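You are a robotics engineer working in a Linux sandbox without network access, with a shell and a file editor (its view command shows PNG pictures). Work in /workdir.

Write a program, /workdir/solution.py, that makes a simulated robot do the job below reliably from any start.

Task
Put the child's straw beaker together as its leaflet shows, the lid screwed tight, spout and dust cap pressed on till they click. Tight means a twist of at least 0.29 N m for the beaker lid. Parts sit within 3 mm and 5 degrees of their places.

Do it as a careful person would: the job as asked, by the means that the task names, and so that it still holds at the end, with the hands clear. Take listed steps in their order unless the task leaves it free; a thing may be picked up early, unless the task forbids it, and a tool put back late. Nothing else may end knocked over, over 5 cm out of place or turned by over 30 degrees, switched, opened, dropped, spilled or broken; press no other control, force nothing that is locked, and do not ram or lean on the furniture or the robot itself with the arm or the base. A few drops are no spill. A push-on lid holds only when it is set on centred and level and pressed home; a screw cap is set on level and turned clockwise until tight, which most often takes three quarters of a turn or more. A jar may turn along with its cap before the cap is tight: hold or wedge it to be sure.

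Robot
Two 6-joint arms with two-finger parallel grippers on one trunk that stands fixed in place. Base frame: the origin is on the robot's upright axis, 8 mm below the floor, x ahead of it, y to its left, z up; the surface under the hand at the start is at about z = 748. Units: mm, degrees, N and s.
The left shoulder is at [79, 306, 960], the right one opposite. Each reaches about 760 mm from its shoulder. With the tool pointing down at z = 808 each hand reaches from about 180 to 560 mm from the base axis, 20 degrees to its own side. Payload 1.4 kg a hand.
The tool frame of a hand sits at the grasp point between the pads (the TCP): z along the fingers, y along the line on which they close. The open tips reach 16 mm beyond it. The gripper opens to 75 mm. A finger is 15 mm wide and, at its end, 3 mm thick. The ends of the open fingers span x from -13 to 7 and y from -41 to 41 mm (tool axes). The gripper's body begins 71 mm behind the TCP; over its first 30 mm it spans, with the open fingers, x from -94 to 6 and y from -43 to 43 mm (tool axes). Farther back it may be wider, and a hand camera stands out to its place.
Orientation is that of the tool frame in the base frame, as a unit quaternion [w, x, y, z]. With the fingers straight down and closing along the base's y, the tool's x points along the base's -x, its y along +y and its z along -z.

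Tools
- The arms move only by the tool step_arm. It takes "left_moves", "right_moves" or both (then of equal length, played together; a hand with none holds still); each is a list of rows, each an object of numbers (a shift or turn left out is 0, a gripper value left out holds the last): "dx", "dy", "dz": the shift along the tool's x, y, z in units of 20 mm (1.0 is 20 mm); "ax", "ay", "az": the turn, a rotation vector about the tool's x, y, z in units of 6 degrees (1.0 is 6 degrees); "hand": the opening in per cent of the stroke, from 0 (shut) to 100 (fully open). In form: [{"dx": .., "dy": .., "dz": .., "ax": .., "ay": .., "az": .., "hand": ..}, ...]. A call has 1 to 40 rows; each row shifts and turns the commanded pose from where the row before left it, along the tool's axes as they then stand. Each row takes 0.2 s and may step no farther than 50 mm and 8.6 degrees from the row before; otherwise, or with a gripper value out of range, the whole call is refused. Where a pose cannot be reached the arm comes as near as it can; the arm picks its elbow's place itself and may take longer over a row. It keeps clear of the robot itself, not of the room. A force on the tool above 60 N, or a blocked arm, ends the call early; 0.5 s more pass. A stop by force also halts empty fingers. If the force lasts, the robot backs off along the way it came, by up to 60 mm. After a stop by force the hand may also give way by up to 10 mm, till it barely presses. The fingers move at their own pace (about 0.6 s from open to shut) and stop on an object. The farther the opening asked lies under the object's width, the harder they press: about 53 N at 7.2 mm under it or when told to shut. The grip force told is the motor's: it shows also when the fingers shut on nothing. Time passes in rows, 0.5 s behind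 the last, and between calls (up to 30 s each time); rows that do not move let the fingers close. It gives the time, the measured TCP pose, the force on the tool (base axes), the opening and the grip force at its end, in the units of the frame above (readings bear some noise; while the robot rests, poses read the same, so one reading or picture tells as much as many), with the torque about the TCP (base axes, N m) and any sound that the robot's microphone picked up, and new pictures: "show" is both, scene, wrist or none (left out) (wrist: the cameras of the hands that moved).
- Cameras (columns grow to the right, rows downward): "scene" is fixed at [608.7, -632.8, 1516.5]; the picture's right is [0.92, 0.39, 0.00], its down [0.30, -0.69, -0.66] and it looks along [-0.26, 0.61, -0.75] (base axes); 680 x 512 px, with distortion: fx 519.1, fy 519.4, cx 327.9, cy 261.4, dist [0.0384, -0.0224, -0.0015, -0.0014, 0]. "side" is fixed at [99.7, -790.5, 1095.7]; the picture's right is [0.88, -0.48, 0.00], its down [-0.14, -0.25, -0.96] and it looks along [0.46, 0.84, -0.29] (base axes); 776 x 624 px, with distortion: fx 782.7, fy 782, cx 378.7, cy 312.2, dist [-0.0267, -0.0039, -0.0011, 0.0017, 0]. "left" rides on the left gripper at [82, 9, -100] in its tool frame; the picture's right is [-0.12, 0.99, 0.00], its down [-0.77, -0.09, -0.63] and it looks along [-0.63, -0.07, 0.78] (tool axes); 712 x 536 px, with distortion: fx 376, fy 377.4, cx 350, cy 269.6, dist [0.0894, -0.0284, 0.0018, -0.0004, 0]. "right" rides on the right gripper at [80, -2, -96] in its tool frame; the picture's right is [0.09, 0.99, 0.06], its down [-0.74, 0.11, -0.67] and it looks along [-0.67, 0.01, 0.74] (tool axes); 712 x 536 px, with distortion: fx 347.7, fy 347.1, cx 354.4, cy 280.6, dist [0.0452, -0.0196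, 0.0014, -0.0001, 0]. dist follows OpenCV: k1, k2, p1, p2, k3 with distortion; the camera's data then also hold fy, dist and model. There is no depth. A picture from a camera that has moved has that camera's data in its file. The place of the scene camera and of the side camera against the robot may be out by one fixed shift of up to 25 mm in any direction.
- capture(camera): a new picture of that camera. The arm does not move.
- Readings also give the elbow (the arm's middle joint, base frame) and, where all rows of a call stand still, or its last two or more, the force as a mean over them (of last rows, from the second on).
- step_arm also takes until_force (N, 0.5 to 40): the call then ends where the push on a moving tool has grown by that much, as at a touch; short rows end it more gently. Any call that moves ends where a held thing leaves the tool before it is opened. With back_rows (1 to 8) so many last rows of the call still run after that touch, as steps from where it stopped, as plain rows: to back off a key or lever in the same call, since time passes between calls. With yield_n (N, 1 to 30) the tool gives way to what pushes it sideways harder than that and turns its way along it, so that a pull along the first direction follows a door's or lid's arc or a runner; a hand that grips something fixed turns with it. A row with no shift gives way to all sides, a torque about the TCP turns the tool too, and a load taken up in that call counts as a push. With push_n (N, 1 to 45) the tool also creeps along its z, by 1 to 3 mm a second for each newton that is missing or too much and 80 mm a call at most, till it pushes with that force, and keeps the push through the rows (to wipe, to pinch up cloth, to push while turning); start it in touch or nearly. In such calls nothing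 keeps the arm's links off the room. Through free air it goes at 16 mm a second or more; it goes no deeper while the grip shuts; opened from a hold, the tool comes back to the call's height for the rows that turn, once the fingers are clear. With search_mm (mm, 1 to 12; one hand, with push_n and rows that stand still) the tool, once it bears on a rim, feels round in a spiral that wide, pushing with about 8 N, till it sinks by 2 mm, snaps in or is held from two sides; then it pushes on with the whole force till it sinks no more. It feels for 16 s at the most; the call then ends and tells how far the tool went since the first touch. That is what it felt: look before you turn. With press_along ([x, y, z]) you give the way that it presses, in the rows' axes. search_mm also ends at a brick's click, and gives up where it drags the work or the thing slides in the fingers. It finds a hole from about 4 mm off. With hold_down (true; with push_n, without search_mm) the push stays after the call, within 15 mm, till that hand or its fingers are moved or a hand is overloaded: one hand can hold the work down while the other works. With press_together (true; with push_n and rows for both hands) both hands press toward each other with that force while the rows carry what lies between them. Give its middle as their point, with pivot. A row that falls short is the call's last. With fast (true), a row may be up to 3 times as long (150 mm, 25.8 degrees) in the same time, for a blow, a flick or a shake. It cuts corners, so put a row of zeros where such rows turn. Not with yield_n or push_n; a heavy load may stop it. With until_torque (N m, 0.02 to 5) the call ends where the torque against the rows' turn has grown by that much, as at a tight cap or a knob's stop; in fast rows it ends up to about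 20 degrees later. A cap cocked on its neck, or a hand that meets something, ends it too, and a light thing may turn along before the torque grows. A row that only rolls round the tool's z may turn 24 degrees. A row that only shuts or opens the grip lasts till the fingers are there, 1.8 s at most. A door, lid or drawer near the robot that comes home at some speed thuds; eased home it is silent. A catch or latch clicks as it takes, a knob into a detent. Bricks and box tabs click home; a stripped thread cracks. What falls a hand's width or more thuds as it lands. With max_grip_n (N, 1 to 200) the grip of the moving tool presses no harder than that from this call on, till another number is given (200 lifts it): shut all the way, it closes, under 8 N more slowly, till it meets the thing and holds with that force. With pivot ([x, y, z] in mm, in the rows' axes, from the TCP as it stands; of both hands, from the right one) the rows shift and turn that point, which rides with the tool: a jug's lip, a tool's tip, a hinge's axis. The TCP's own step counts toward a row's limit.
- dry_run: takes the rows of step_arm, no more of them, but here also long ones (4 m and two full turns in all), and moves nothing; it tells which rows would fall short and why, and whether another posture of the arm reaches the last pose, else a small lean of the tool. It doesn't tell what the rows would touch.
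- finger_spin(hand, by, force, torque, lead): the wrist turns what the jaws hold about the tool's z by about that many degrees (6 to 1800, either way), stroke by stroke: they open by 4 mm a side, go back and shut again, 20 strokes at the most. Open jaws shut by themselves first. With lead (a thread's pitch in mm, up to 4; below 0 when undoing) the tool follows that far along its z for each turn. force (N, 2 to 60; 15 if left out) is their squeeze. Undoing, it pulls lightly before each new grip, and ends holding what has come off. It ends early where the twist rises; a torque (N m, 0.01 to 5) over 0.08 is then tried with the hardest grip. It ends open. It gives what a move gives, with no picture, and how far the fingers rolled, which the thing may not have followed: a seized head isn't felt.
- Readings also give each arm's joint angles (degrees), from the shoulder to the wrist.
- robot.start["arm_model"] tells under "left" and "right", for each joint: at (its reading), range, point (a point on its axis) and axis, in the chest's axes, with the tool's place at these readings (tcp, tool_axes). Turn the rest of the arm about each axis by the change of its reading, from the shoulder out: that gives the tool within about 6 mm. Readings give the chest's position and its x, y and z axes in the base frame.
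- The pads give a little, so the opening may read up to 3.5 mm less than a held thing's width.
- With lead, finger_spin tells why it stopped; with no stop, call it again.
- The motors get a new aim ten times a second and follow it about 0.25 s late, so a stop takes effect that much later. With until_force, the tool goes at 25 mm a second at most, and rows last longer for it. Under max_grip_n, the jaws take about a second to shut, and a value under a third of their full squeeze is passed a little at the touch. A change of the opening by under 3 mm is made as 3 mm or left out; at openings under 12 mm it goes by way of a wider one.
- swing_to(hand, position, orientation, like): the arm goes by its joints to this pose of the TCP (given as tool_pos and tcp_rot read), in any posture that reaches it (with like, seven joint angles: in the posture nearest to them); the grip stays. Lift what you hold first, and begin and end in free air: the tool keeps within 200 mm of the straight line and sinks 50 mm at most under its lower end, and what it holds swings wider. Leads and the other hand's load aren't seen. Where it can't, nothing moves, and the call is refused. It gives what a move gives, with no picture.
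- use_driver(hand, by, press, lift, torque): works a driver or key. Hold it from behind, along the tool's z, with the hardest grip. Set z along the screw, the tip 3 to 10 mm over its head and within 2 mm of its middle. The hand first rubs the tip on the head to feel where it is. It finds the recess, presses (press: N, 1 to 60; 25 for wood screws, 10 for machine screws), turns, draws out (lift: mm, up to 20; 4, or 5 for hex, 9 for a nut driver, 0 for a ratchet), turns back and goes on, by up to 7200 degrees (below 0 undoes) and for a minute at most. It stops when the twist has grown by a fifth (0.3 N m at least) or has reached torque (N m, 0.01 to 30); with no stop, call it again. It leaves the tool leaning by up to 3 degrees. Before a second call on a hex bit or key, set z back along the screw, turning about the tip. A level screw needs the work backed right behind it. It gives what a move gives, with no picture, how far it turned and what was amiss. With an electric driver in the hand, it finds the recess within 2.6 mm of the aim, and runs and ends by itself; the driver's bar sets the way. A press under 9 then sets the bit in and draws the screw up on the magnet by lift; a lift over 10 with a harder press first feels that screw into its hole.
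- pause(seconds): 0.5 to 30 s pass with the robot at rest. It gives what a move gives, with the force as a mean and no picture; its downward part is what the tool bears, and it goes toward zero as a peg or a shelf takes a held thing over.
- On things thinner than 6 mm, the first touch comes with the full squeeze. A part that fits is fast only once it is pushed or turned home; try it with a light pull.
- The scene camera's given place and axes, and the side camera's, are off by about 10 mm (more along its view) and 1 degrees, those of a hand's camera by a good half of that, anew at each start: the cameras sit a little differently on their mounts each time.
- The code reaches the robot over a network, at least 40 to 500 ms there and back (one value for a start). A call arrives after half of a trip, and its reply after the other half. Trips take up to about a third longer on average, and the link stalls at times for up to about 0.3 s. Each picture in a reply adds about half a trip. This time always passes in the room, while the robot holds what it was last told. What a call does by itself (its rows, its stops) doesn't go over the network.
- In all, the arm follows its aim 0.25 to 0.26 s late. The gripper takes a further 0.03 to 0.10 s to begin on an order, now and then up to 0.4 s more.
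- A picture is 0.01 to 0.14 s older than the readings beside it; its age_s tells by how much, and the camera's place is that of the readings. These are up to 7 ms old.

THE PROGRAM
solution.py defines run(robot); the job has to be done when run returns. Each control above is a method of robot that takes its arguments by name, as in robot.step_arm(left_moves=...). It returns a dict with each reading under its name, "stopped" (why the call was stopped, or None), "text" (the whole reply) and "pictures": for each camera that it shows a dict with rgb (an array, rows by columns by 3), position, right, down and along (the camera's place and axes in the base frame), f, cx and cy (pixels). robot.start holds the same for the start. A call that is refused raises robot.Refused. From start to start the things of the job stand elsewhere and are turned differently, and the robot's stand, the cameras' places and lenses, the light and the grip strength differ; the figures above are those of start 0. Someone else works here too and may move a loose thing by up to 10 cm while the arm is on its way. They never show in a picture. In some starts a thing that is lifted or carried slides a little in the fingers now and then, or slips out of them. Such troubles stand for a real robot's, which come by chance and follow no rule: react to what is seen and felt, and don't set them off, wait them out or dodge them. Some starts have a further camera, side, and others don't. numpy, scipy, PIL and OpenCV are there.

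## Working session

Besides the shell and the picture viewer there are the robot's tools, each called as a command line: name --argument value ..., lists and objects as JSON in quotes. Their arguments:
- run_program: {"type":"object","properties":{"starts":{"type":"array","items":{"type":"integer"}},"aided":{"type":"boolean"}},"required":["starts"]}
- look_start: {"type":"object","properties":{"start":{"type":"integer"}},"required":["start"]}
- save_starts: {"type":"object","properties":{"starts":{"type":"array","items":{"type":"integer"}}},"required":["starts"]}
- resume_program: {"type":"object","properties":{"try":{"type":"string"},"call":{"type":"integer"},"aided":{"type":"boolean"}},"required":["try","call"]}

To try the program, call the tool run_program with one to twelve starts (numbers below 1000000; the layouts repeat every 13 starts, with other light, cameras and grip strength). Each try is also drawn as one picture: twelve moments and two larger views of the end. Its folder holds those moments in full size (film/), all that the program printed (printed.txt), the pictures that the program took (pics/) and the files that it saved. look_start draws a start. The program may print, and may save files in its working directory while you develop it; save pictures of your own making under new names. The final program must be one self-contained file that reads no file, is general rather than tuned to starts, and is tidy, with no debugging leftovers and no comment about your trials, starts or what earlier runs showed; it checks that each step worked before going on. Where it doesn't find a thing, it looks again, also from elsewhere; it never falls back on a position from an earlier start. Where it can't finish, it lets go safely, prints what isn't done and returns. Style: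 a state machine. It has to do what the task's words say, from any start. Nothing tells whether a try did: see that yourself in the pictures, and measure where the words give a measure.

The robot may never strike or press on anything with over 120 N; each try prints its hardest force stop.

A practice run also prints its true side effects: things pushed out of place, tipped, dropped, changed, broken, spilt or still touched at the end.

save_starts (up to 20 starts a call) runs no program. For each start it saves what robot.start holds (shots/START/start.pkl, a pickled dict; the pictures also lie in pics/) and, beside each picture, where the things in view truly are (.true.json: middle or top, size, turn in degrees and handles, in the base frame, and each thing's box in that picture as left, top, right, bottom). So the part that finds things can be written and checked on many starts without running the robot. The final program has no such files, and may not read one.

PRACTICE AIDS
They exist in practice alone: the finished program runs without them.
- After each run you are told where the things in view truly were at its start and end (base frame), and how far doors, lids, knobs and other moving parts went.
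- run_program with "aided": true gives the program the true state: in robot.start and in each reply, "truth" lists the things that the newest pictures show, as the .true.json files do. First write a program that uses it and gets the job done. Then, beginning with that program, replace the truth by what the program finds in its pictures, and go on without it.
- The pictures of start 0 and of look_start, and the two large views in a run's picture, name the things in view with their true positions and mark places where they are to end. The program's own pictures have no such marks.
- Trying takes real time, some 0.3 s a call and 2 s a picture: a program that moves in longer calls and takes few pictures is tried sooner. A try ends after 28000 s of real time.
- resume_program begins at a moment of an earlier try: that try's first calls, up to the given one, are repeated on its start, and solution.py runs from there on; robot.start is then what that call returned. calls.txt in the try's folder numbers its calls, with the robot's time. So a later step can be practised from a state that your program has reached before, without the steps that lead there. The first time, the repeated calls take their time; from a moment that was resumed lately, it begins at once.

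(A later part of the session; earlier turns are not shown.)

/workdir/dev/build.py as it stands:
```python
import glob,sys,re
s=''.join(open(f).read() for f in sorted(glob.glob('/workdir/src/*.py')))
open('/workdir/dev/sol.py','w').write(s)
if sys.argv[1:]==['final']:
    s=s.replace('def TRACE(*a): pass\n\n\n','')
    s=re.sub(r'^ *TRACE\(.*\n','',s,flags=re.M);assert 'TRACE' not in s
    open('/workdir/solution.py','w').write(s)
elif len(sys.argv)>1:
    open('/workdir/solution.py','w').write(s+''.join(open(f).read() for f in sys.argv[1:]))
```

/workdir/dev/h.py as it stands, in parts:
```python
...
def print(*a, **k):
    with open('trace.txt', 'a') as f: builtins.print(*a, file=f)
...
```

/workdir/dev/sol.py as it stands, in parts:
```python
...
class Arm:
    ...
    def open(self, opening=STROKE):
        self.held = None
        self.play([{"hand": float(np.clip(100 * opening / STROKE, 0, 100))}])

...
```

```bash
cd /workdir && python3 dev/build.py final && awk 'length>100' solution.py; python3 -m pyflakes solution.py 2>&1 | head; grep -n "open(\|pickle\|import" solution.py | grep -v "arm.open\|self.open\|def open"; grep -n -B3 -A3 "^# Planning" solution.py; wc solution.py; cp solution.py dev/final_049.py
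```

```text
python3.13: No module named pyflakes
9:import enum
10:import itertools
11:from collections import Counter
12:from contextlib import suppress
13:from dataclasses import dataclass, replace
14:from functools import cache, cached_property
15:from typing import NamedTuple
17:import cv2
18:import numpy as np
19:from scipy import ndimage
20:from scipy.spatial import ConvexHull, cKDTree
21:from scipy.spatial.transform import Rotation
1541-
1542-
1543-# ------------------------------------------------------------------------------------------------
1544:# Planning
1545-# ------------------------------------------------------------------------------------------------
1546-
1547-LIFT = 25.0  # how far a thing is lifted at least, before it is carried
  2439  13371 113916 solution.py
```

run_program --starts '[49,50,51,52,53,54,55,56,57,58,59,60]'

```text
start 49: the program ran to its end; ended at 1217 s after 507 calls; force stops 0; side effects: none; picture: runs/049_start49/film.png
truly, at the start (base frame, mm): straw beaker body middle [486.0, 47.0, 778.0], turned -67.0 degrees; handle ring middle [553.0, 395.0, 762.0], turned -167.0 degrees; fruit strainer middle [357.0, 414.0, 764.0], turned 174.0 degrees; sealing ring middle [405.0, 254.0, 752.0], turned 115.0 degrees; straw middle [576.0, -197.0, 794.0], turned 40.0 degrees; beaker lid middle [509.0, -119.0, 754.0], turned 91.0 degrees; spout middle [419.0, -99.0, 751.0], turned -30.0 degrees; dust cap middle [576.0, -254.0, 763.0], turned -115.0 degrees; drying board middle [459.0, 312.0, 764.0], turned -88.0 degrees; straw board middle [490.0, -171.0, 755.0], turned -75.0 degrees
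truly, at the end (base frame, mm): straw beaker body middle [374.0, 29.0, 778.0], turned 69.0 degrees; handle ring middle [374.0, 29.0, 784.0], turned -81.0 degrees; fruit strainer middle [374.0, 30.0, 802.0], turned -36.0 degrees; sealing ring middle [374.0, 30.0, 825.0], turned -155.0 degrees; straw middle [374.0, 30.0, 797.0], turned 70.0 degrees; beaker lid middle [374.0, 29.0, 826.0], turned 108.0 degrees; spout middle [374.0, 29.0, 853.0], turned -102.0 degrees; dust cap middle [374.0, 29.0, 856.0], turned -53.0 degrees; drying board middle [459.0, 312.0, 764.0], turned -88.0 degrees; straw board middle [490.0, -171.0, 755.0], turned -75.0 degrees
The beaker is put together.

start 50: the program ran to its end; ended at 1446 s after 619 calls; force stops 0; side effects: none; picture: runs/049_start50/film.png
truly, at the start (base frame, mm): straw beaker body middle [468.0, -88.0, 780.0], turned 2.0 degrees; handle ring middle [555.0, 245.0, 764.0], turned 142.0 degrees; fruit strainer middle [394.0, 143.0, 765.0], turned 78.0 degrees; sealing ring middle [439.0, 81.0, 753.0], turned -150.0 degrees; straw middle [515.0, -437.0, 796.0], turned -108.0 degrees; beaker lid middle [388.0, -464.0, 756.0], turned -158.0 degrees; spout middle [563.0, -388.0, 752.0], turned -127.0 degrees; dust cap middle [326.0, -226.0, 756.0], turned -117.0 degrees; straw board middle [482.0, -353.0, 756.0], turned -99.0 degrees; drying board middle [500.0, 136.0, 765.0], turned -93.0 degrees
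truly, at the end (base frame, mm): straw beaker body middle [397.0, -43.0, 780.0], turned 146.0 degrees; handle ring middle [397.0, -44.0, 786.0], turned -130.0 degrees; fruit strainer middle [397.0, -43.0, 805.0], turned -162.0 degrees; sealing ring middle [397.0, -43.0, 828.0], turned -38.0 degrees; straw middle [397.0, -44.0, 799.0], turned -48.0 degrees; beaker lid middle [397.0, -43.0, 829.0], turned -95.0 degrees; spout middle [397.0, -43.0, 857.0], turned -101.0 degrees; dust cap middle [397.0, -43.0, 860.0], turned -180.0 degrees; straw board middle [482.0, -353.0, 756.0], turned -99.0 degrees; drying board middle [500.0, 136.0, 765.0], turned -93.0 degrees
The beaker is put together.

start 51: the program ran to its end; ended at 1397 s after 589 calls; force stops 0; side effects: none; picture: runs/049_start51/film.png
truly, at the start (base frame, mm): straw beaker body middle [498.0, -88.0, 782.0], turned 66.0 degrees; handle ring middle [660.0, 177.0, 766.0], turned -5.0 degrees; fruit strainer middle [509.0, 274.0, 767.0], turned -104.0 degrees; sealing ring middle [462.0, 118.0, 755.0], turned -13.0 degrees; straw middle [525.0, -378.0, 797.0], turned -25.0 degrees; beaker lid middle [375.0, -370.0, 757.0], turned -168.0 degrees; spout middle [422.0, -321.0, 754.0], turned -21.0 degrees; dust cap middle [458.0, -485.0, 758.0], turned 0.0 degrees; straw board middle [493.0, -318.0, 758.0], turned -111.0 degrees; drying board middle [529.0, 162.0, 767.0], turned -101.0 degrees
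truly, at the end (base frame, mm): straw beaker body middle [402.0, -63.0, 782.0], turned -128.0 degrees; handle ring middle [401.0, -64.0, 787.0], turned 142.0 degrees; fruit strainer middle [401.0, -63.0, 806.0], turned 17.0 degrees; sealing ring middle [401.0, -63.0, 829.0], turned 106.0 degrees; straw middle [402.0, -63.0, 801.0], turned 20.0 degrees; beaker lid middle [402.0, -63.0, 830.0], turned -109.0 degrees; spout middle [402.0, -63.0, 858.0], turned -169.0 degrees; dust cap middle [402.0, -63.0, 861.0], turned 59.0 degrees; straw board middle [493.0, -318.0, 758.0], turned -111.0 degrees; drying board middle [529.0, 162.0, 767.0], turned -101.0 degrees
The beaker is put together.

start 52: the program ran to its end; ended at 1447 s after 694 calls; force stops 0; side effects: straw cup base on the floor; straw cup ring on the floor; straw cup basket on the floor; straw cup seal on the floor; straw cup lid on the floor; picture: runs/049_start52/film.png
truly, at the start (base frame, mm): straw beaker body middle [475.0, -127.0, 796.0], turned 126.0 degrees; handle ring middle [659.0, 187.0, 780.0], turned -46.0 degrees; fruit strainer middle [485.0, 274.0, 781.0], turned -95.0 degrees; sealing ring middle [471.0, 101.0, 769.0], turned 69.0 degrees; straw middle [499.0, -405.0, 812.0], turned -123.0 degrees; beaker lid middle [545.0, -368.0, 772.0], turned 174.0 degrees; spout middle [363.0, -318.0, 768.0], turned -29.0 degrees; dust cap middle [276.0, -328.0, 772.0], turned 77.0 degrees; straw board middle [436.0, -343.0, 772.0], turned -100.0 degrees; drying board middle [534.0, 155.0, 782.0], turned -95.0 degrees
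truly, at the end (base frame, mm): straw middle [499.0, -405.0, 812.0], turned -123.0 degrees; spout middle [363.0, -318.0, 768.0], turned -29.0 degrees; dust cap middle [276.0, -328.0, 772.0], turned 77.0 degrees; straw board middle [436.0, -343.0, 772.0], turned -100.0 degrees; drying board middle [534.0, 155.0, 782.0], turned -94.0 degrees
TIGHTEN: the beaker body isn't seen where it should be
SURVEY: the beaker isn't found
SURVEY: the beaker isn't found
SURVEY: the beaker isn't found
SURVEY: the beaker isn't found
SURVEY: the beaker isn't found
SURVEY: the beaker isn't found
Not done: the lid isn't tight; the straw isn't fitted; the spout isn't fitted; the dust cap isn't fitted

start 53: the program ran to its end; ended at 1371 s after 576 calls; force stops 0; side effects: none; picture: runs/049_start53/film.png
truly, at the start (base frame, mm): straw beaker body middle [533.0, 94.0, 784.0], turned 95.0 degrees; handle ring middle [554.0, 318.0, 758.0], turned 161.0 degrees; fruit strainer middle [449.0, 391.0, 768.0], turned 0.0 degrees; sealing ring middle [390.0, 238.0, 755.0], turned 120.0 degrees; straw middle [575.0, -229.0, 801.0], turned 88.0 degrees; beaker lid middle [478.0, -265.0, 757.0], turned 87.0 degrees; spout middle [431.0, -423.0, 745.0], turned -64.0 degrees; dust cap middle [390.0, -270.0, 767.0], turned 41.0 degrees; straw board middle [482.0, -197.0, 758.0], turned -80.0 degrees; drying board middle [451.0, 303.0, 768.0], turned -88.0 degrees
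truly, at the end (base frame, mm): straw beaker body middle [358.0, -7.0, 784.0], turned -157.0 degrees; handle ring middle [359.0, -8.0, 790.0], turned -157.0 degrees; fruit strainer middle [358.0, -7.0, 811.0], turned 143.0 degrees; sealing ring middle [358.0, -6.0, 836.0], turned -73.0 degrees; straw middle [358.0, -6.0, 805.0], turned 147.0 degrees; beaker lid middle [358.0, -7.0, 837.0], turned -42.0 degrees; spout middle [358.0, -7.0, 868.0], turned -91.0 degrees; dust cap middle [358.0, -7.0, 871.0], turned 88.0 degrees; drying board middle [451.0, 303.0, 768.0], turned -88.0 degrees; straw board middle [482.0, -197.0, 758.0], turned -80.0 degrees
The beaker is put together.

start 54: the program ran to its end; ended at 1108 s after 454 calls; force stops 0; side effects: none; picture: runs/049_start54/film.png
truly, at the start (base frame, mm): straw beaker body middle [494.0, -74.0, 786.0], turned 86.0 degrees; handle ring middle [591.0, 240.0, 770.0], turned -52.0 degrees; fruit strainer middle [434.0, 163.0, 771.0], turned 42.0 degrees; sealing ring middle [490.0, 72.0, 759.0], turned -101.0 degrees; straw middle [550.0, -395.0, 802.0], turned 61.0 degrees; beaker lid middle [361.0, -434.0, 758.0], turned -118.0 degrees; spout middle [579.0, -295.0, 758.0], turned -109.0 degrees; dust cap middle [375.0, -326.0, 770.0], turned -55.0 degrees; straw board middle [500.0, -352.0, 762.0], turned -77.0 degrees; drying board middle [545.0, 133.0, 772.0], turned -87.0 degrees
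truly, at the end (base frame, mm): straw beaker body middle [405.0, -66.0, 786.0], turned 85.0 degrees; handle ring middle [405.0, -65.0, 792.0], turned -101.0 degrees; fruit strainer middle [434.0, 163.0, 771.0], turned 42.0 degrees; sealing ring middle [490.0, 72.0, 759.0], turned -101.0 degrees; straw middle [550.0, -395.0, 802.0], turned 61.0 degrees; beaker lid middle [361.0, -434.0, 758.0], turned -118.0 degrees; spout middle [579.0, -295.0, 758.0], turned -109.0 degrees; dust cap middle [375.0, -326.0, 770.0], turned -55.0 degrees; straw board middle [500.0, -352.0, 762.0], turned -77.0 degrees
PICK: the next part can't be reached
PICK: the next part can't be reached
PICK: the next part can't be reached
PICK: the next part can't be reached
PICK: the next part can't be reached
PICK: the next part can't be reached
PICK: the next part can't be reached
Not done: the fruit strainer isn't fitted; the sealing ring isn't fitted; the lid isn't fitted; the straw isn't fitted; the spout isn't fitted; the dust cap isn't fitted

start 55: the program ran to its end; ended at 1275 s after 484 calls; force stops 0; side effects: none; picture: runs/049_start55/film.png
truly, at the start (base frame, mm): straw beaker body middle [489.0, -75.0, 781.0], turned -26.0 degrees; handle ring middle [586.0, 256.0, 769.0], turned -165.0 degrees; fruit strainer middle [500.0, 374.0, 755.0], turned 145.0 degrees; sealing ring middle [433.0, 144.0, 755.0], turned -70.0 degrees; straw middle [534.0, -358.0, 797.0], turned -160.0 degrees; beaker lid middle [346.0, -265.0, 757.0], turned 71.0 degrees; spout middle [600.0, -254.0, 746.0], turned -141.0 degrees; dust cap middle [578.0, -302.0, 766.0], turned -96.0 degrees; straw board middle [481.0, -335.0, 758.0], turned -77.0 degrees; drying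 board middle [503.0, 185.0, 767.0], turned -104.0 degrees
truly, at the end (base frame, mm): straw beaker body middle [391.0, -36.0, 781.0], turned -126.0 degrees; handle ring middle [391.0, -37.0, 787.0], turned 34.0 degrees; fruit strainer middle [391.0, -36.0, 806.0], turned -157.0 degrees; sealing ring middle [390.0, -35.0, 829.0], turned 144.0 degrees; straw middle [391.0, -36.0, 801.0], turned 168.0 degrees; beaker lid middle [391.0, -36.0, 830.0], turned 85.0 degrees; spout middle [391.0, -36.0, 858.0], turned -109.0 degrees; dust cap middle [391.0, -36.0, 861.0], turned -63.0 degrees; straw board middle [480.0, -335.0, 758.0], turned -77.0 degrees; drying board middle [503.0, 185.0, 767.0], turned -104.0 degrees
The beaker is put together.

start 56: the program ran to its end; ended at 1372 s after 575 calls; force stops 0; side effects: none; picture: runs/049_start56/film.png
truly, at the start (base frame, mm): straw beaker body middle [520.0, -122.0, 787.0], turned 117.0 degrees; handle ring middle [718.0, 142.0, 775.0], turned -97.0 degrees; fruit strainer middle [644.0, 196.0, 773.0], turned 91.0 degrees; sealing ring middle [535.0, 86.0, 761.0], turned 52.0 degrees; straw middle [476.0, -437.0, 802.0], turned 78.0 degrees; beaker lid middle [561.0, -372.0, 764.0], turned 90.0 degrees; spout middle [483.0, -360.0, 760.0], turned -167.0 degrees; dust cap middle [358.0, -314.0, 772.0], turned -15.0 degrees; straw board middle [460.0, -371.0, 764.0], turned -114.0 degrees; drying board middle [602.0, 128.0, 773.0], turned -103.0 degrees
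truly, at the end (base frame, mm): straw beaker body middle [433.0, -113.0, 787.0], turned -89.0 degrees; handle ring middle [432.0, -113.0, 793.0], turned 57.0 degrees; fruit strainer middle [432.0, -113.0, 811.0], turned -152.0 degrees; sealing ring middle [432.0, -113.0, 834.0], turned -179.0 degrees; straw middle [433.0, -113.0, 806.0], turned 138.0 degrees; beaker lid middle [433.0, -113.0, 834.0], turned 127.0 degrees; spout middle [433.0, -113.0, 862.0], turned -115.0 degrees; dust cap middle [433.0, -113.0, 865.0], turned 13.0 degrees; straw board middle [460.0, -371.0, 764.0], turned -114.0 degrees
SET_ON: the left arm stopped: stopped in row 5 (left hand): the held thing left the tool; the commanded pose is now the measured one
CHECK: the handle ring doesn't sit in its place
The beaker is put together.

start 57: the program ran to its end; ended at 1342 s after 570 calls; force stops 0; side effects: none; picture: runs/049_start57/film.png
truly, at the start (base frame, mm): straw beaker body middle [507.0, 28.0, 793.0], turned 53.0 degrees; handle ring middle [611.0, 293.0, 767.0], turned -6.0 degrees; fruit strainer middle [398.0, 316.0, 776.0], turned -15.0 degrees; sealing ring middle [475.0, 143.0, 763.0], turned -30.0 degrees; straw middle [627.0, -317.0, 810.0], turned 20.0 degrees; beaker lid middle [443.0, -158.0, 766.0], turned 115.0 degrees; spout middle [585.0, -391.0, 762.0], turned 15.0 degrees; dust cap middle [458.0, -364.0, 775.0], turned 61.0 degrees; straw board middle [549.0, -277.0, 766.0], turned -85.0 degrees; drying board middle [528.0, 215.0, 777.0], turned -81.0 degrees
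truly, at the end (base frame, mm): straw beaker body middle [425.0, -85.0, 793.0], turned -45.0 degrees; handle ring middle [426.0, -87.0, 799.0], turned -165.0 degrees; fruit strainer middle [425.0, -86.0, 819.0], turned -139.0 degrees; straw middle [425.0, -86.0, 814.0], turned 51.0 degrees; beaker lid middle [425.0, -85.0, 846.0], turned 45.0 degrees; spout middle [425.0, -85.0, 877.0], turned -50.0 degrees; dust cap middle [425.0, -85.0, 880.0], turned 103.0 degrees; straw board middle [549.0, -277.0, 766.0], turned -85.0 degrees; drying board middle [528.0, 215.0, 777.0], turned -81.0 degrees
SET_ON: the left arm stopped: stopped in row 5 (left hand): the held thing left the tool; the commanded pose is now the measured one
The beaker is put together.

start 58: the program ran to its end; ended at 1525 s after 579 calls; force stops 0; side effects: none; picture: runs/049_start58/film.png
truly, at the start (base frame, mm): straw beaker body middle [497.0, -83.0, 784.0], turned -50.0 degrees; handle ring middle [393.0, 235.0, 768.0], turned -15.0 degrees; fruit strainer middle [423.0, 300.0, 769.0], turned 25.0 degrees; sealing ring middle [412.0, 143.0, 756.0], turned 128.0 degrees; straw middle [491.0, -385.0, 801.0], turned 165.0 degrees; beaker lid middle [466.0, -285.0, 759.0], turned -108.0 degrees; spout middle [531.0, -350.0, 755.0], turned 165.0 degrees; dust cap middle [352.0, -369.0, 768.0], turned 134.0 degrees; drying board middle [486.0, 184.0, 769.0], turned -106.0 degrees; straw board middle [450.0, -334.0, 759.0], turned -95.0 degrees
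truly, at the end (base frame, mm): straw beaker body middle [361.0, -11.0, 784.0], turned 138.0 degrees; handle ring middle [361.0, -11.0, 790.0], turned 127.0 degrees; fruit strainer middle [361.0, -11.0, 809.0], turned -132.0 degrees; sealing ring middle [361.0, -11.0, 834.0], turned -132.0 degrees; straw middle [361.0, -10.0, 804.0], turned -153.0 degrees; beaker lid middle [361.0, -11.0, 835.0], turned -50.0 degrees; spout middle [361.0, -11.0, 863.0], turned -141.0 degrees; dust cap middle [361.0, -11.0, 867.0], turned 179.0 degrees; straw board middle [450.0, -334.0, 759.0], turned -95.0 degrees; drying board middle [486.0, 184.0, 769.0], turned -106.0 degrees
PICK: the beaker body isn't seen where it should be
The beaker is put together.

start 59: the program ran to its end; ended at 1288 s after 556 calls; force stops 0; side effects: none; picture: runs/049_start59/film.png
truly, at the start (base frame, mm): straw beaker body middle [471.0, 115.0, 791.0], turned -128.0 degrees; handle ring middle [527.0, 360.0, 767.0], turned -176.0 degrees; fruit strainer middle [446.0, 455.0, 776.0], turned 40.0 degrees; sealing ring middle [376.0, 287.0, 764.0], turned -136.0 degrees; straw middle [565.0, -189.0, 807.0], turned 160.0 degrees; beaker lid middle [591.0, -44.0, 767.0], turned -160.0 degrees; spout middle [516.0, -143.0, 763.0], turned -50.0 degrees; dust cap middle [491.0, -251.0, 775.0], turned 176.0 degrees; drying board middle [439.0, 342.0, 777.0], turned -94.0 degrees; straw board middle [489.0, -135.0, 767.0], turned -90.0 degrees
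truly, at the end (base frame, mm): straw beaker body middle [368.0, 37.0, 791.0], turned 112.0 degrees; handle ring middle [368.0, 37.0, 797.0], turned -25.0 degrees; fruit strainer middle [368.0, 37.0, 816.0], turned -41.0 degrees; sealing ring middle [368.0, 38.0, 840.0], turned 79.0 degrees; straw middle [368.0, 37.0, 811.0], turned -156.0 degrees; beaker lid middle [368.0, 37.0, 841.0], turned -144.0 degrees; spout middle [368.0, 37.0, 869.0], turned -71.0 degrees; dust cap middle [368.0, 37.0, 873.0], turned -145.0 degrees; drying board middle [438.0, 342.0, 777.0], turned -94.0 degrees; straw board middle [489.0, -135.0, 767.0], turned -90.0 degrees
PICK: the lid isn't seen where it should be
The beaker is put together.

start 60: the program ran to its end; ended at 1714 s after 667 calls; force stops 0; side effects: none; picture: runs/049_start60/film.png
truly, at the start (base frame, mm): straw beaker body middle [533.0, 87.0, 794.0], turned -176.0 degrees; handle ring middle [529.0, 363.0, 779.0], turned -63.0 degrees; fruit strainer middle [573.0, -272.0, 780.0], turned 45.0 degrees; sealing ring middle [362.0, 240.0, 768.0], turned 39.0 degrees; straw middle [614.0, -236.0, 810.0], turned -80.0 degrees; beaker lid middle [595.0, -60.0, 771.0], turned 102.0 degrees; spout middle [393.0, -283.0, 760.0], turned -177.0 degrees; dust cap middle [325.0, 396.0, 779.0], turned -174.0 degrees; drying board middle [418.0, 295.0, 780.0], turned -91.0 degrees; straw board middle [542.0, -182.0, 771.0], turned -68.0 degrees
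truly, at the end (base frame, mm): straw beaker body middle [376.0, 25.0, 794.0], turned 70.0 degrees; handle ring middle [377.0, 26.0, 800.0], turned 168.0 degrees; beaker lid middle [376.0, 25.0, 842.0], turned 124.0 degrees; spout middle [376.0, 25.0, 869.0], turned -117.0 degrees; dust cap middle [376.0, 25.0, 872.0], turned -91.0 degrees; drying board middle [419.0, 295.0, 780.0], turned -90.0 degrees; straw board middle [542.0, -182.0, 771.0], turned -68.0 degrees
SET_ON: the left arm stopped: stopped in row 13 (left hand): the held thing left the tool; the commanded pose is now the measured one
PUT_DOWN: the dust cap isn't seen where it should be
The beaker is put together.
```

View /workdir/runs/049_start52/film.png

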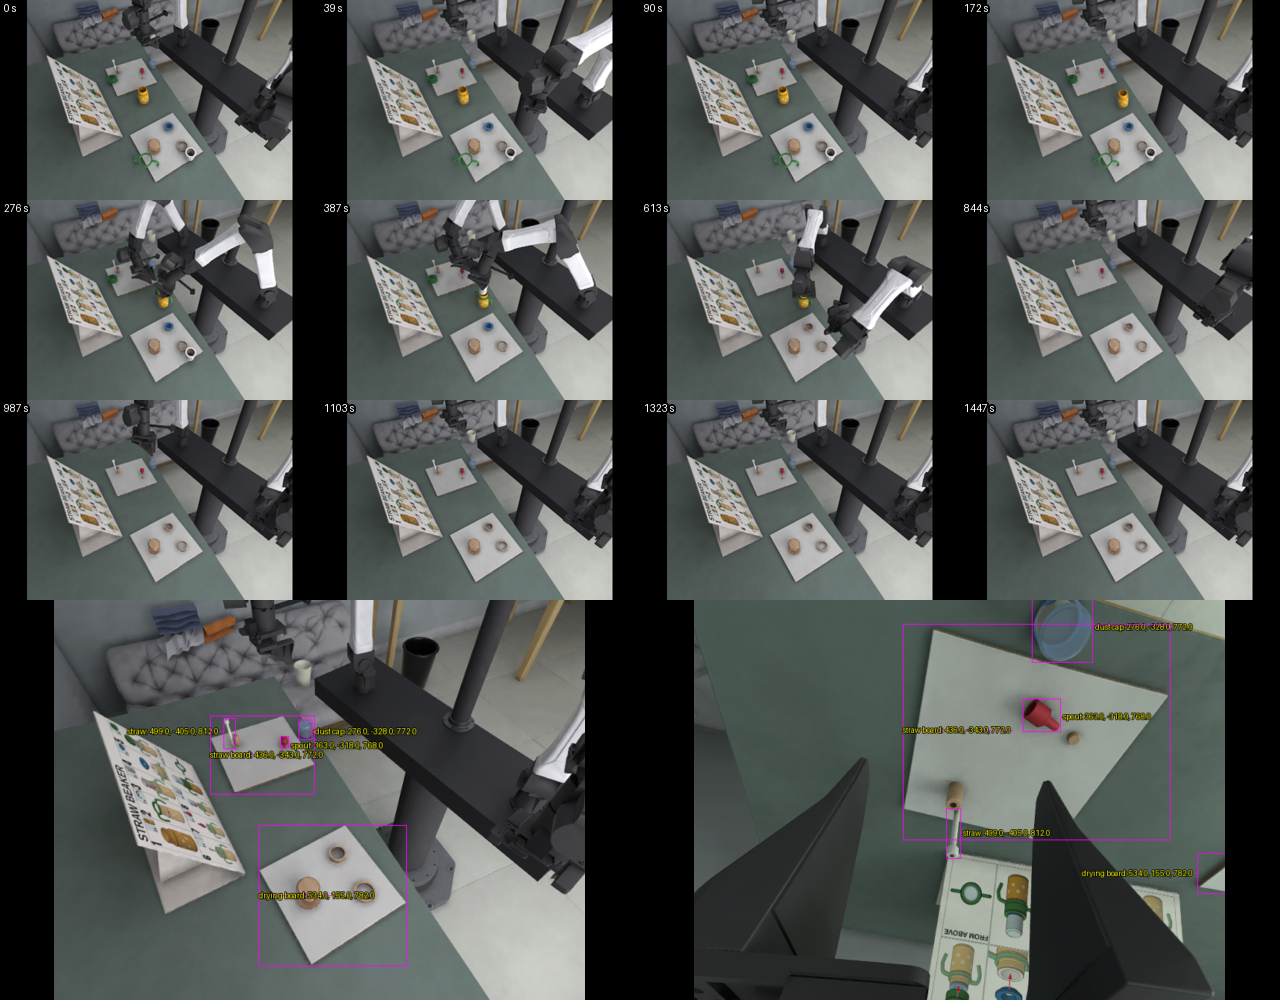

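View /workdir/runs/049_start54/film.png

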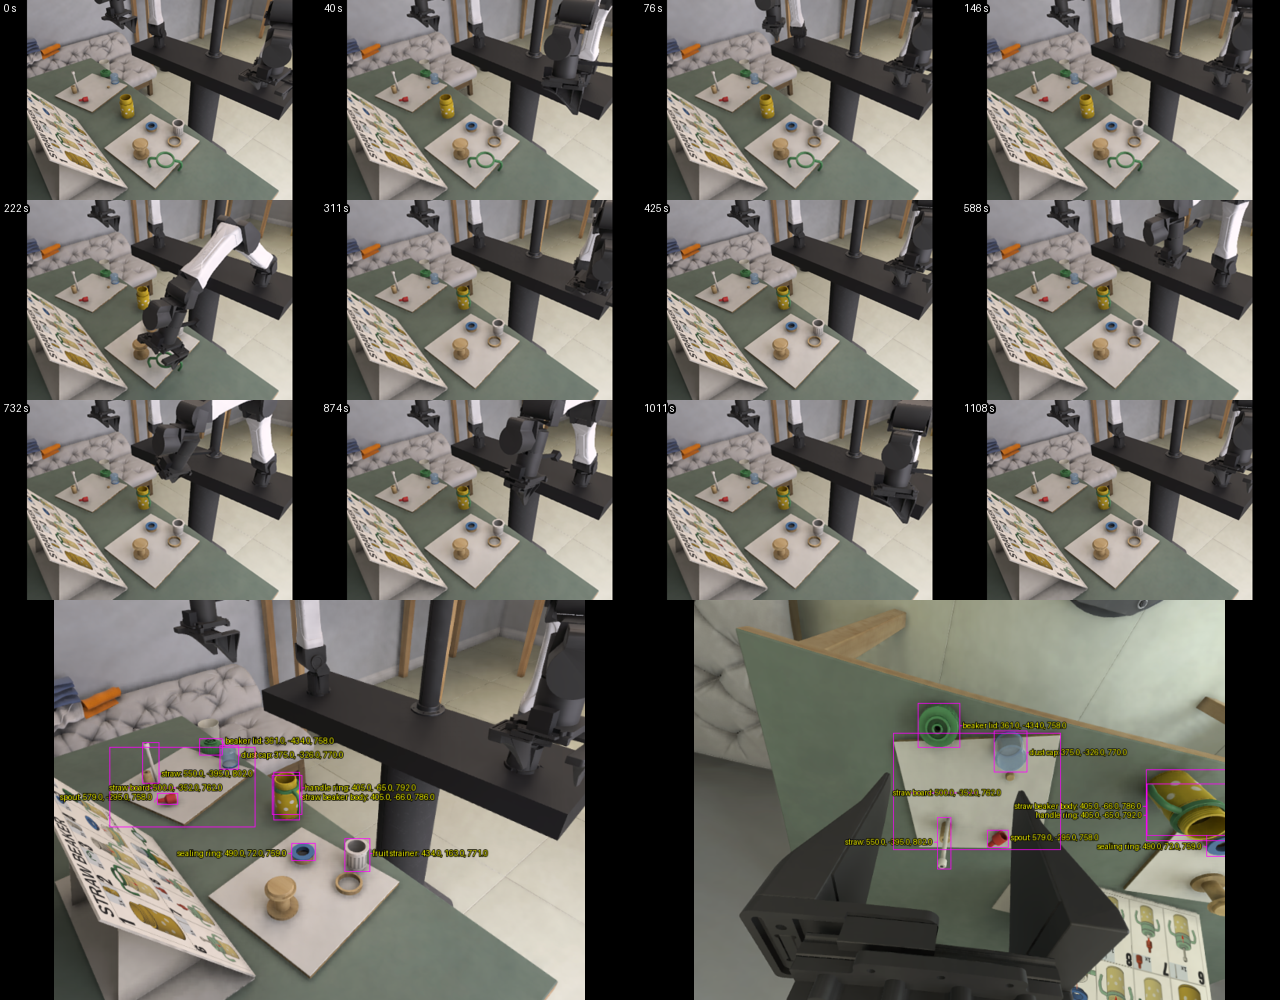

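```bash
cd /workdir; ls runs/049_start52 runs/049_start52/pics | head -20; sed -n 330,372p runs/049_start52/calls.txt | cut -c1-170
```

```text
runs/049_start52:
calls.txt
film
film.png
pics
printed.txt
solution.py

runs/049_start52/pics:
000_left.json
000_left.png
000_right.json
000_right.png
000_scene.json
000_scene.png
000_side.json
000_side.png
001_left.json
001_left.png
003_right.json
330 726.4 s step_arm
331 729.2 s step_arm
332 730.5 s step_arm
333 731.8 s step_arm
334 732.8 s step_arm
335 740.2 s step_arm
336 740.3 s capture
337 743.0 s step_arm
338 744.4 s step_arm
339 747.2 s step_arm
340 754.6 s step_arm
341 757.4 s step_arm
342 758.7 s step_arm
343 760.0 s step_arm
344 761.0 s step_arm
345 768.5 s step_arm
346 768.5 s capture
347 772.7 s step_arm
348 773.5 s step_arm
349 778.9 s step_arm
350 781.1 s step_arm
351 781.1 s capture
352 783.5 s step_arm
353 785.0 s step_arm
354 785.9 s step_arm
355 786.6 s step_arm
356 787.4 s step_arm
357 790.5 s step_arm
358 796.9 s step_arm
359 800.1 s step_arm
360 800.9 s step_arm
361 801.0 s capture
362 804.5 s step_arm
363 809.9 s step_arm
364 809.9 s capture
365 812.8 s step_arm
366 813.6 s step_arm
367 813.6 s capture
368 816.9 s step_arm
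369 818.1 s step_arm
370 818.2 s capture
371 820.9 s step_arm
372 826.3 s step_arm
```

```bash
cd /workdir && cat dev/mont.py; python3 - <<'E'
import re,glob,os
caps=[int(l.split()[0]) for l in open('/workdir/runs/049_start52/calls.txt') if 'capture' in l]
F=sorted(glob.glob('/workdir/runs/049_start52/pics/*.png'),key=lambda f:int(os.path.basename(f).split('_')[0]))
F=F[len(F)-len(caps):]
print([(c,os.path.basename(f)) for c,f in zip(caps,F) if 340<c<400])
E
sed -n 373,400p runs/049_start52/calls.txt | tr '\n' ';'; echo '{"setbacks":0,"load":2}' > dev/cfg.json; python3 dev/build.py dev/h.py
```

```text
import cv2,sys,numpy as np
def mont(files,out,cols=3,w=680,h=520):
    ims=[]
    for f in files:
        im=cv2.imread(f) if isinstance(f,str) else f
        if im is None: continue
        s=min(w/im.shape[1],h/im.shape[0])
        im=cv2.resize(im,None,fx=s,fy=s,interpolation=cv2.INTER_AREA if s<1 else cv2.INTER_CUBIC)
        c=np.zeros((h,w,3),np.uint8); c[:min(h,im.shape[0]),:min(w,im.shape[1])]=im[:h,:w]
        if isinstance(f,str): cv2.putText(c,f[-40:],(4,14),0,0.45,(0,255,255),1)
        ims.append(c)
    while len(ims)%cols: ims.append(np.zeros((h,w,3),np.uint8))
    cv2.imwrite(out,np.vstack([np.hstack(ims[i:i+cols]) for i in range(0,len(ims),cols)]))
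if __name__=='__main__':
    mont(sys.argv[5:],sys.argv[1],int(sys.argv[2]),int(sys.argv[3]),int(sys.argv[4]))
[(346, '391_right.png'), (351, '396_right.png'), (361, '407_left.png'), (364, '410_left.png'), (367, '413_left.png'), (370, '416_left.png'), (373, '419_left.png'), (376, '422_left.png'), (379, '425_left.png'), (382, '429_left.png'), (387, '434_right.png'), (390, '437_right.png'), (393, '440_right.png'), (396, '443_right.png'), (399, '446_right.png')]
373 826.3 s capture;374 830.2 s step_arm;375 831.0 s step_arm;376 831.1 s capture;377 837.0 s step_arm;378 838.0 s step_arm;379 838.0 s capture;380 841.5 s step_arm;381 844.3 s step_arm;382 844.4 s capture;383 847.5 s step_arm;384 848.8 s step_arm;385 851.6 s step_arm;386 852.4 s step_arm;387 852.5 s capture;388 855.8 s step_arm;389 857.0 s step_arm;390 857.0 s capture;391 860.1 s step_arm;392 860.9 s step_arm;393 861.0 s capture;394 864.3 s step_arm;395 865.5 s step_arm;396 865.5 s capture;397 868.3 s step_arm;398 869.5 s step_arm;399 869.6 s capture;400 873.4 s step_arm;
```

run_program --starts '[54]'

```text
start 54: the program ran to its end; ended at 273 s after 107 calls; force stops 0; side effects: none; picture: runs/050_start54/film.png
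truly, at the start (base frame, mm): straw beaker body middle [494.0, -74.0, 786.0], turned 86.0 degrees; handle ring middle [591.0, 240.0, 770.0], turned -52.0 degrees; fruit strainer middle [434.0, 163.0, 771.0], turned 42.0 degrees; sealing ring middle [490.0, 72.0, 759.0], turned -101.0 degrees; straw middle [550.0, -395.0, 802.0], turned 61.0 degrees; beaker lid middle [361.0, -434.0, 758.0], turned -118.0 degrees; spout middle [579.0, -295.0, 758.0], turned -109.0 degrees; dust cap middle [375.0, -326.0, 770.0], turned -55.0 degrees; straw board middle [500.0, -352.0, 762.0], turned -77.0 degrees; drying board middle [545.0, 133.0, 772.0], turned -87.0 degrees
truly, at the end (base frame, mm): straw beaker body middle [403.0, -64.0, 786.0], turned 86.0 degrees; handle ring middle [403.0, -64.0, 792.0], turned -105.0 degrees; fruit strainer middle [434.0, 163.0, 771.0], turned 42.0 degrees; sealing ring middle [490.0, 72.0, 759.0], turned -101.0 degrees; straw middle [550.0, -395.0, 802.0], turned 61.0 degrees; beaker lid middle [361.0, -434.0, 758.0], turned -118.0 degrees; spout middle [579.0, -295.0, 758.0], turned -109.0 degrees; dust cap middle [375.0, -326.0, 770.0], turned -55.0 degrees; drying board middle [545.0, 133.0, 772.0], turned -87.0 degrees; straw board middle [500.0, -352.0, 762.0], turned -77.0 degrees; beaker leaflet middle [787.0, -17.0, 871.0], turned -97.0 degrees
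SETBACK 107 CHOOSE (1): the fruit strainer isn't found
END 107 cpu=128 ["the fruit strainer isn't fitted"]
```

```bash
cd /workdir && cp dev/final_049.py solution.py; head -14 runs/050_start54/trace.txt; cd runs/049_start52/pics; python3 /workdir/dev/mont.py /tmp/m.jpg 3 520 400 391_right.png 396_right.png 407_left.png; cd /workdir; cat src/d_arm.py
```

```text
== 0 t=0 cpu=1 SURVEY
    found beaker body 0.78 (array([489.5, -74. , 740.5]), 0)
    found handle ring 0.72 (array([588.9, 239.7, 743.6]), 5)
    found sealing ring 0.82 (array([485.8,  72.1, 756.8]), 2)
    found lid 0.8 (array([ 358. , -435.2,  745. ]), 8)
    found spout 0.79 (array([ 557.5, -286.3,  760.8]), 91)
    found dust cap 0.61 (array([ 370.5, -327.5,  748.7]), 0)
    found fruit strainer 0.48 None
    found straw 0.74 (array([ 546.6, -396.8,  748.4]), 0)
== 58 t=114 cpu=107 CHOOSE
== 58 t=114 cpu=107 PICK beaker body right cost 3 pitch 10 open 75 [27. 52. 61. 53.  2.  1.]
     61 track beaker body 0.84 [ 2.2  0.9  1.5  0.1 -0.3  0. ]
    64 grasp [ 1.5 -0.2  0.6 -0.1  0.2 -0.2]
    65 width 46.4 47.78
# ------------------------------------------------------------------------------------------------
# Arms
# ------------------------------------------------------------------------------------------------

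STROKE = 75.0
ROW_KEYS, ROW_UNITS = ("dx", "dy", "dz", "ax", "ay", "az"), leeway(20, 6)
SHOULDER, IN_WRIST = np.eye(6)[1], np.arange(6) > 2
FINGERTIP = np.array([1.0, 0.0, 16.0])
PAD = np.array([0.0, 0.0, 8.0])
BACK = shift(-40 * Z)  # from a grasp to where the tool comes from and goes to


class Setback(Exception):
    """A step didn't work out. The job looks again and goes on from what it sees."""


class Arm:
    """One arm: its readings, the aim of its motors, what it holds and the calls that move it.

    home is a posture high up and out of the other arm's way, grip the held thing's pose in the
    tool's frame, and sense the way that each joint last moved.
    """

    FRICTION = DEG * np.array([.3, .85, .85, .55, .45, .45])
    STIFFNESS = 1000 * np.array([80, 75, 75, 9, 9, 9])  # N mm a radian

    def __init__(self, robot, name):
        self.robot, self.name, self.side = robot, name, SIDES[name]
        bracket = inv(self.read_pose(robot.start)) @ camera_pose(robot.start["pictures"][name])
        self.calibration = Calibration(self.side, bracket)
        self.home = DEG * np.array([22 * self.side, 0, 98, 76, 0, 20 * self.side])
        self.held = self.grip = None
        self.clicked = False
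        self.sense = np.zeros(6)
        self.read(robot.start)
        self.aim = self.goal = self.joints
        self.push = 0.0

    def read_pose(self, reply):
        rotation = Rotation.from_quat(np.roll(reply[self.name + "_tcp_rot"], -1))
        return shift(reply[self.name + "_tool_pos"]) @ turn(rotation.as_rotvec())

    def read(self, reply):
        self.joints = solve_joints(inv(self.calibration.root) @ self.read_pose(reply))
        self.opening = reply[self.name + "_width"]
        self.force = np.array(reply.get(self.name + "_mean force", reply[self.name + "_ft_force"]))
        self.moment = np.array(reply[self.name + "_moment"])
        if self.held:
            self.held.move(self.tool @ self.grip)

    @property
    def tool(self):
        return self.calibration.tool(self.joints, self.sense)

    def hand(self):
        return Thing(hand_model(round(self.opening)), pose=self.tool)

    def play(self, rows, **options):
        """Plays rows until they end or the robot stops them, and gives the last reply."""
        for first in range(0, len(rows), 40):
            reply = self.robot.step_arm(**{self.name + "_moves": rows[first:first + 40]}, **options)
            self.read(reply)
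            self.clicked |= any(sound in str(reply.get("heard")) for sound in ("snap", "click"))
            if reply["stopped"] or "out of reach" in reply["text"]:
                self.aim, self.push = self.joints, 0.0
                raise Setback(f"the {self.name} arm stopped: {reply['stopped'] or 'out of reach'}")
        return reply

    def send(self, aims, **options):
        """Takes the motors' aim through these joint angles, a row for each where that can be."""
        aims = np.clip(aims, JOINT_LOW - 2 * DEG, JOINT_HIGH + 2 * DEG)
        poses = chain(np.vstack([self.aim, aims]))[:, 6]
        poses = np.vstack([poses[:1]] + [straight(start, end, 48, 8.4 * DEG)
                                         for start, end in zip(poses, poses[1:])])
        steps = [offset(step, np.eye(4)) / ROW_UNITS for step in inv(poses[:-1]) @ poses[1:]]
        self.aim = aims[-1]
        return self.play([dict(zip(ROW_KEYS, step.tolist())) for step in steps], **options)

    def wind_up(self, joints, push):
        """How far the motors' aim must lie beyond the joints to push straight down at the TCP.

        The first newtons are lost in the big joints' friction and don't reach the wrist.
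        """
        frames, pushes = self.calibration.frames(joints), np.maximum(push - 5 * IN_WRIST, 0)
        return -pushes * joint_slopes(frames, frames[6, :3, 3])[2] / self.STIFFNESS

    def follow(self, path, push=0.0, **options):
        """Follows a path of joint angles, while the push on the work goes over to the one given.

        A joint trails its aim by its friction, so the aim leads. In the end it is taken back,
        or else the next jolt would let the joints creep on.
        """
        aims, lead = [], np.zeros(6)
        steps = np.diff(np.vstack([self.goal if self.push else self.joints, path]), axis=0)
        forces = np.linspace(self.push, push, len(path) + 1)[1:]
        for joints, step, force in zip(path, steps, forces):
            lead = np.clip(lead + 4 * step, -self.FRICTION, self.FRICTION)
            self.sense = np.clip(self.sense + step / (0.15 * DEG), -1, 1)
            aims.append(joints + lead + self.wind_up(joints, force))
        self.goal, self.push = path[-1], push
        return self.send(aims + 3 * aims[-1:] + [aims[-1] - lead], **options)

    def press(self, push):
        """Eases the push over to a new one, with the tool in its place."""
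        count = int(abs(push - self.push) / 4) + 1
        return self.follow([self.goal if self.push else self.joints] * count, push)

    def travel(self, joints):
        """Goes through free air, easing in and out. The aim then lies within the friction."""
        count = int(np.abs(joints - self.joints) @ [1, 1, 0.7, 0.5, 0.5, 0.5] / (8 * DEG)) + 3
        shares = (1 - np.cos(np.linspace(0, np.pi, count + 1)[1:])) / 2
        self.follow(self.joints + shares[:, None] * (joints - self.joints))
        self.aim = self.joints + np.clip(self.aim - self.joints, -self.FRICTION, self.FRICTION)

    def glide(self, *tools, step=5.0):
        """Moves the tool straight to each of some poses nearby."""
        path = np.vstack([straight(start, end, step, step * 0.6 * DEG)
                          for start, end in zip([self.tool, *tools], tools)])
        self.follow(self.calibration.joints(path).clip(JOINT_LOW - DEG, JOINT_HIGH + DEG))

    def aligned(self, pose):
        """The tool's pose that gives the held thing the foot and the axis of this pose."""
        return coaxial(self.tool @ self.grip, pose) @ inv(self.grip)

    def tip(self, joints):
        """Where the held thing's foot, or else the TCP, is; and how the shoulder moves it."""
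        frames = self.calibration.frames(joints, self.sense)
        point = (frames[6] @ self.grip if self.held else frames[6])[:3, 3]
        return point, joint_slopes(frames, point)[:3, 1]

    def miss(self, joints):
        """How far the tip is from its place at these joints: beside a dip's way, and in height."""
        goal, way = self.tip(joints)
        error = self.tip(self.joints)[0] - goal
        return np.array([norm(error - way * error[2] / way[2]), abs(error[2])])

    def settle(self, joints, within):
        """Lands on joint angles nearby, with a dying shake that frees the joints from friction."""
        shake = np.outer(np.r_[np.linspace(3, 1, 8) * ([1, -1] * 4), 0],
                         self.FRICTION * [1, 1, -1, 1, 1, 1])
        self.sense = np.zeros(6)
        for attempt in range(20):
            self.send(joints + shake)
            self.aim = joints + (self.joints - joints) / (2 + attempt / 2)
            if (self.miss(joints) / max(1, attempt / 8) < within).all():
                break

    def reach(self, tool, within):
        """Comes up to a pose along the fingers and lands on it."""
        self.glide(tool @ shift(0.7 * Z * (inv(tool) @ self.tool)[2, 3]), tool)
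        if norm(offset(self.tool, tool)[:3]) > 16:
            raise Setback(f"the {self.name} hand has met something")
        if (self.miss(self.calibration.joints(tool, self.sense)) > within).any():
            self.settle(self.calibration.joints(tool), within)

    def dip(self, depth):
        """Lowers the tip by the shoulder alone: the other joints stay stuck, so it can't stray."""
        change = -SHOULDER * depth / self.tip(self.joints)[1][2]
        self.follow(np.linspace(self.joints, self.joints + change, 7)[1:])

    def hold(self, thing):
        self.held, self.grip = thing, inv(self.tool) @ thing.pose

    def release(self, opening=STROKE):
        """Opens by degrees, so that the thing doesn't cling to a finger."""
        for width in (self.opening + 3, self.opening + 7, max(opening, self.opening + 10)):
            self.open(width)

    def let_go(self, opening=STROKE):
        self.release(opening)
        self.glide(self.tool @ BACK)

    def roll(self, tool, axis, angles, push=0.0):
        """Turns the tool from a pose through these angles, about an axis between its pads."""
        tools = about((tool @ shift(PAD))[:3, 3], turn(axis, angles)) @ tool
        self.follow(self.calibration.joints(tools), push)

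    def open(self, opening=STROKE):
        self.held = None
        self.play([{"hand": float(np.clip(100 * opening / STROKE, 0, 100))}])

    def close(self, force, width=None):
        """Shuts the fingers, on something of this width if one is given."""
        self.play([{"hand": 0}, {}, {}], max_grip_n=force)
        TRACE("width", self.opening, width)
        if width and not max(width - 8, 3) < self.opening < width + 3:
            raise Setback(f"the {self.name} fingers stopped at {self.opening} mm, not {width:.0f}")
```

View /tmp/m.jpg

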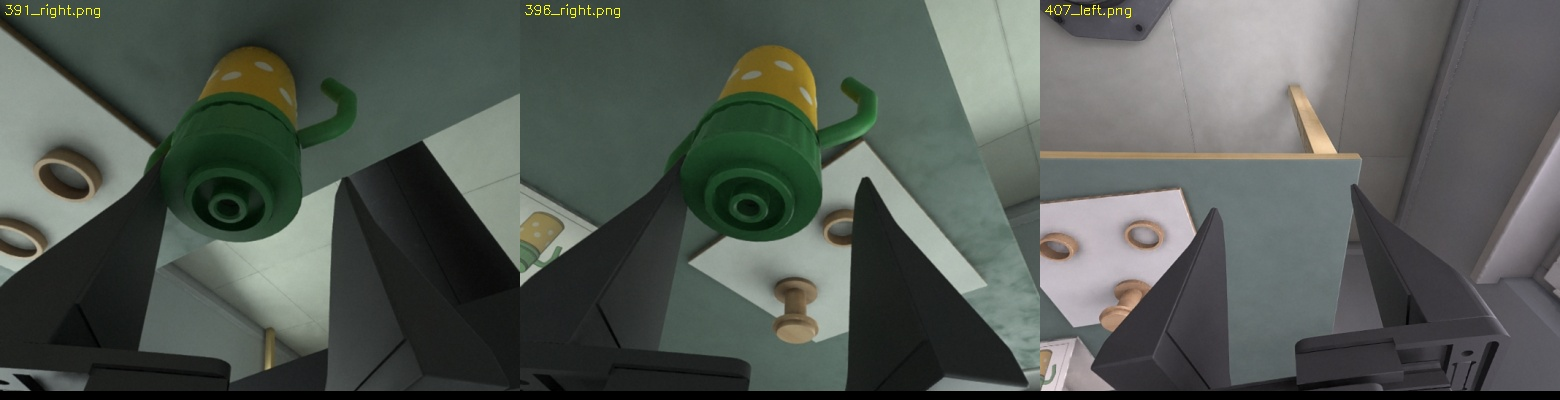

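```bash
cd /workdir/runs/049_start52; ls pics/*.png | awk -F'[/_]' '$2>385 && $2<412' | tr '\n' ' '; ls pics/*.png | wc -l; grep -c capture calls.txt; ls film; sed -n 1,5p calls.txt
```

```text
pics/391_right.png pics/396_right.png pics/407_left.png pics/410_left.png 208
204
00_0s.png
01_39s.png
02_90s.png
03_172s.png
04_276s.png
05_387s.png
06_613s.png
07_844s.png
08_987s.png
09_1103s.png
10_1323s.png
11_1447s.png
1 0.1 s capture
2 3.1 s step_arm
3 3.2 s capture
4 7.3 s step_arm
5 9.9 s step_arm
```

```bash
cd /workdir/runs/049_start52/pics; F=$(ls *.png | awk -F'[_]' '$1>300 && $1<400'); echo $F; python3 /workdir/dev/mont.py /tmp/m.jpg 4 440 330 $(echo $F | tr ' ' '\n' | tail -8)
```

```text
304_right.png 310_right.png 315_right.png 316_left.png 324_right.png 325_left.png 328_right.png 329_left.png 335_left.png 336_right.png 341_right.png 354_right.png 369_right.png 380_right.png 391_right.png 396_right.png
```

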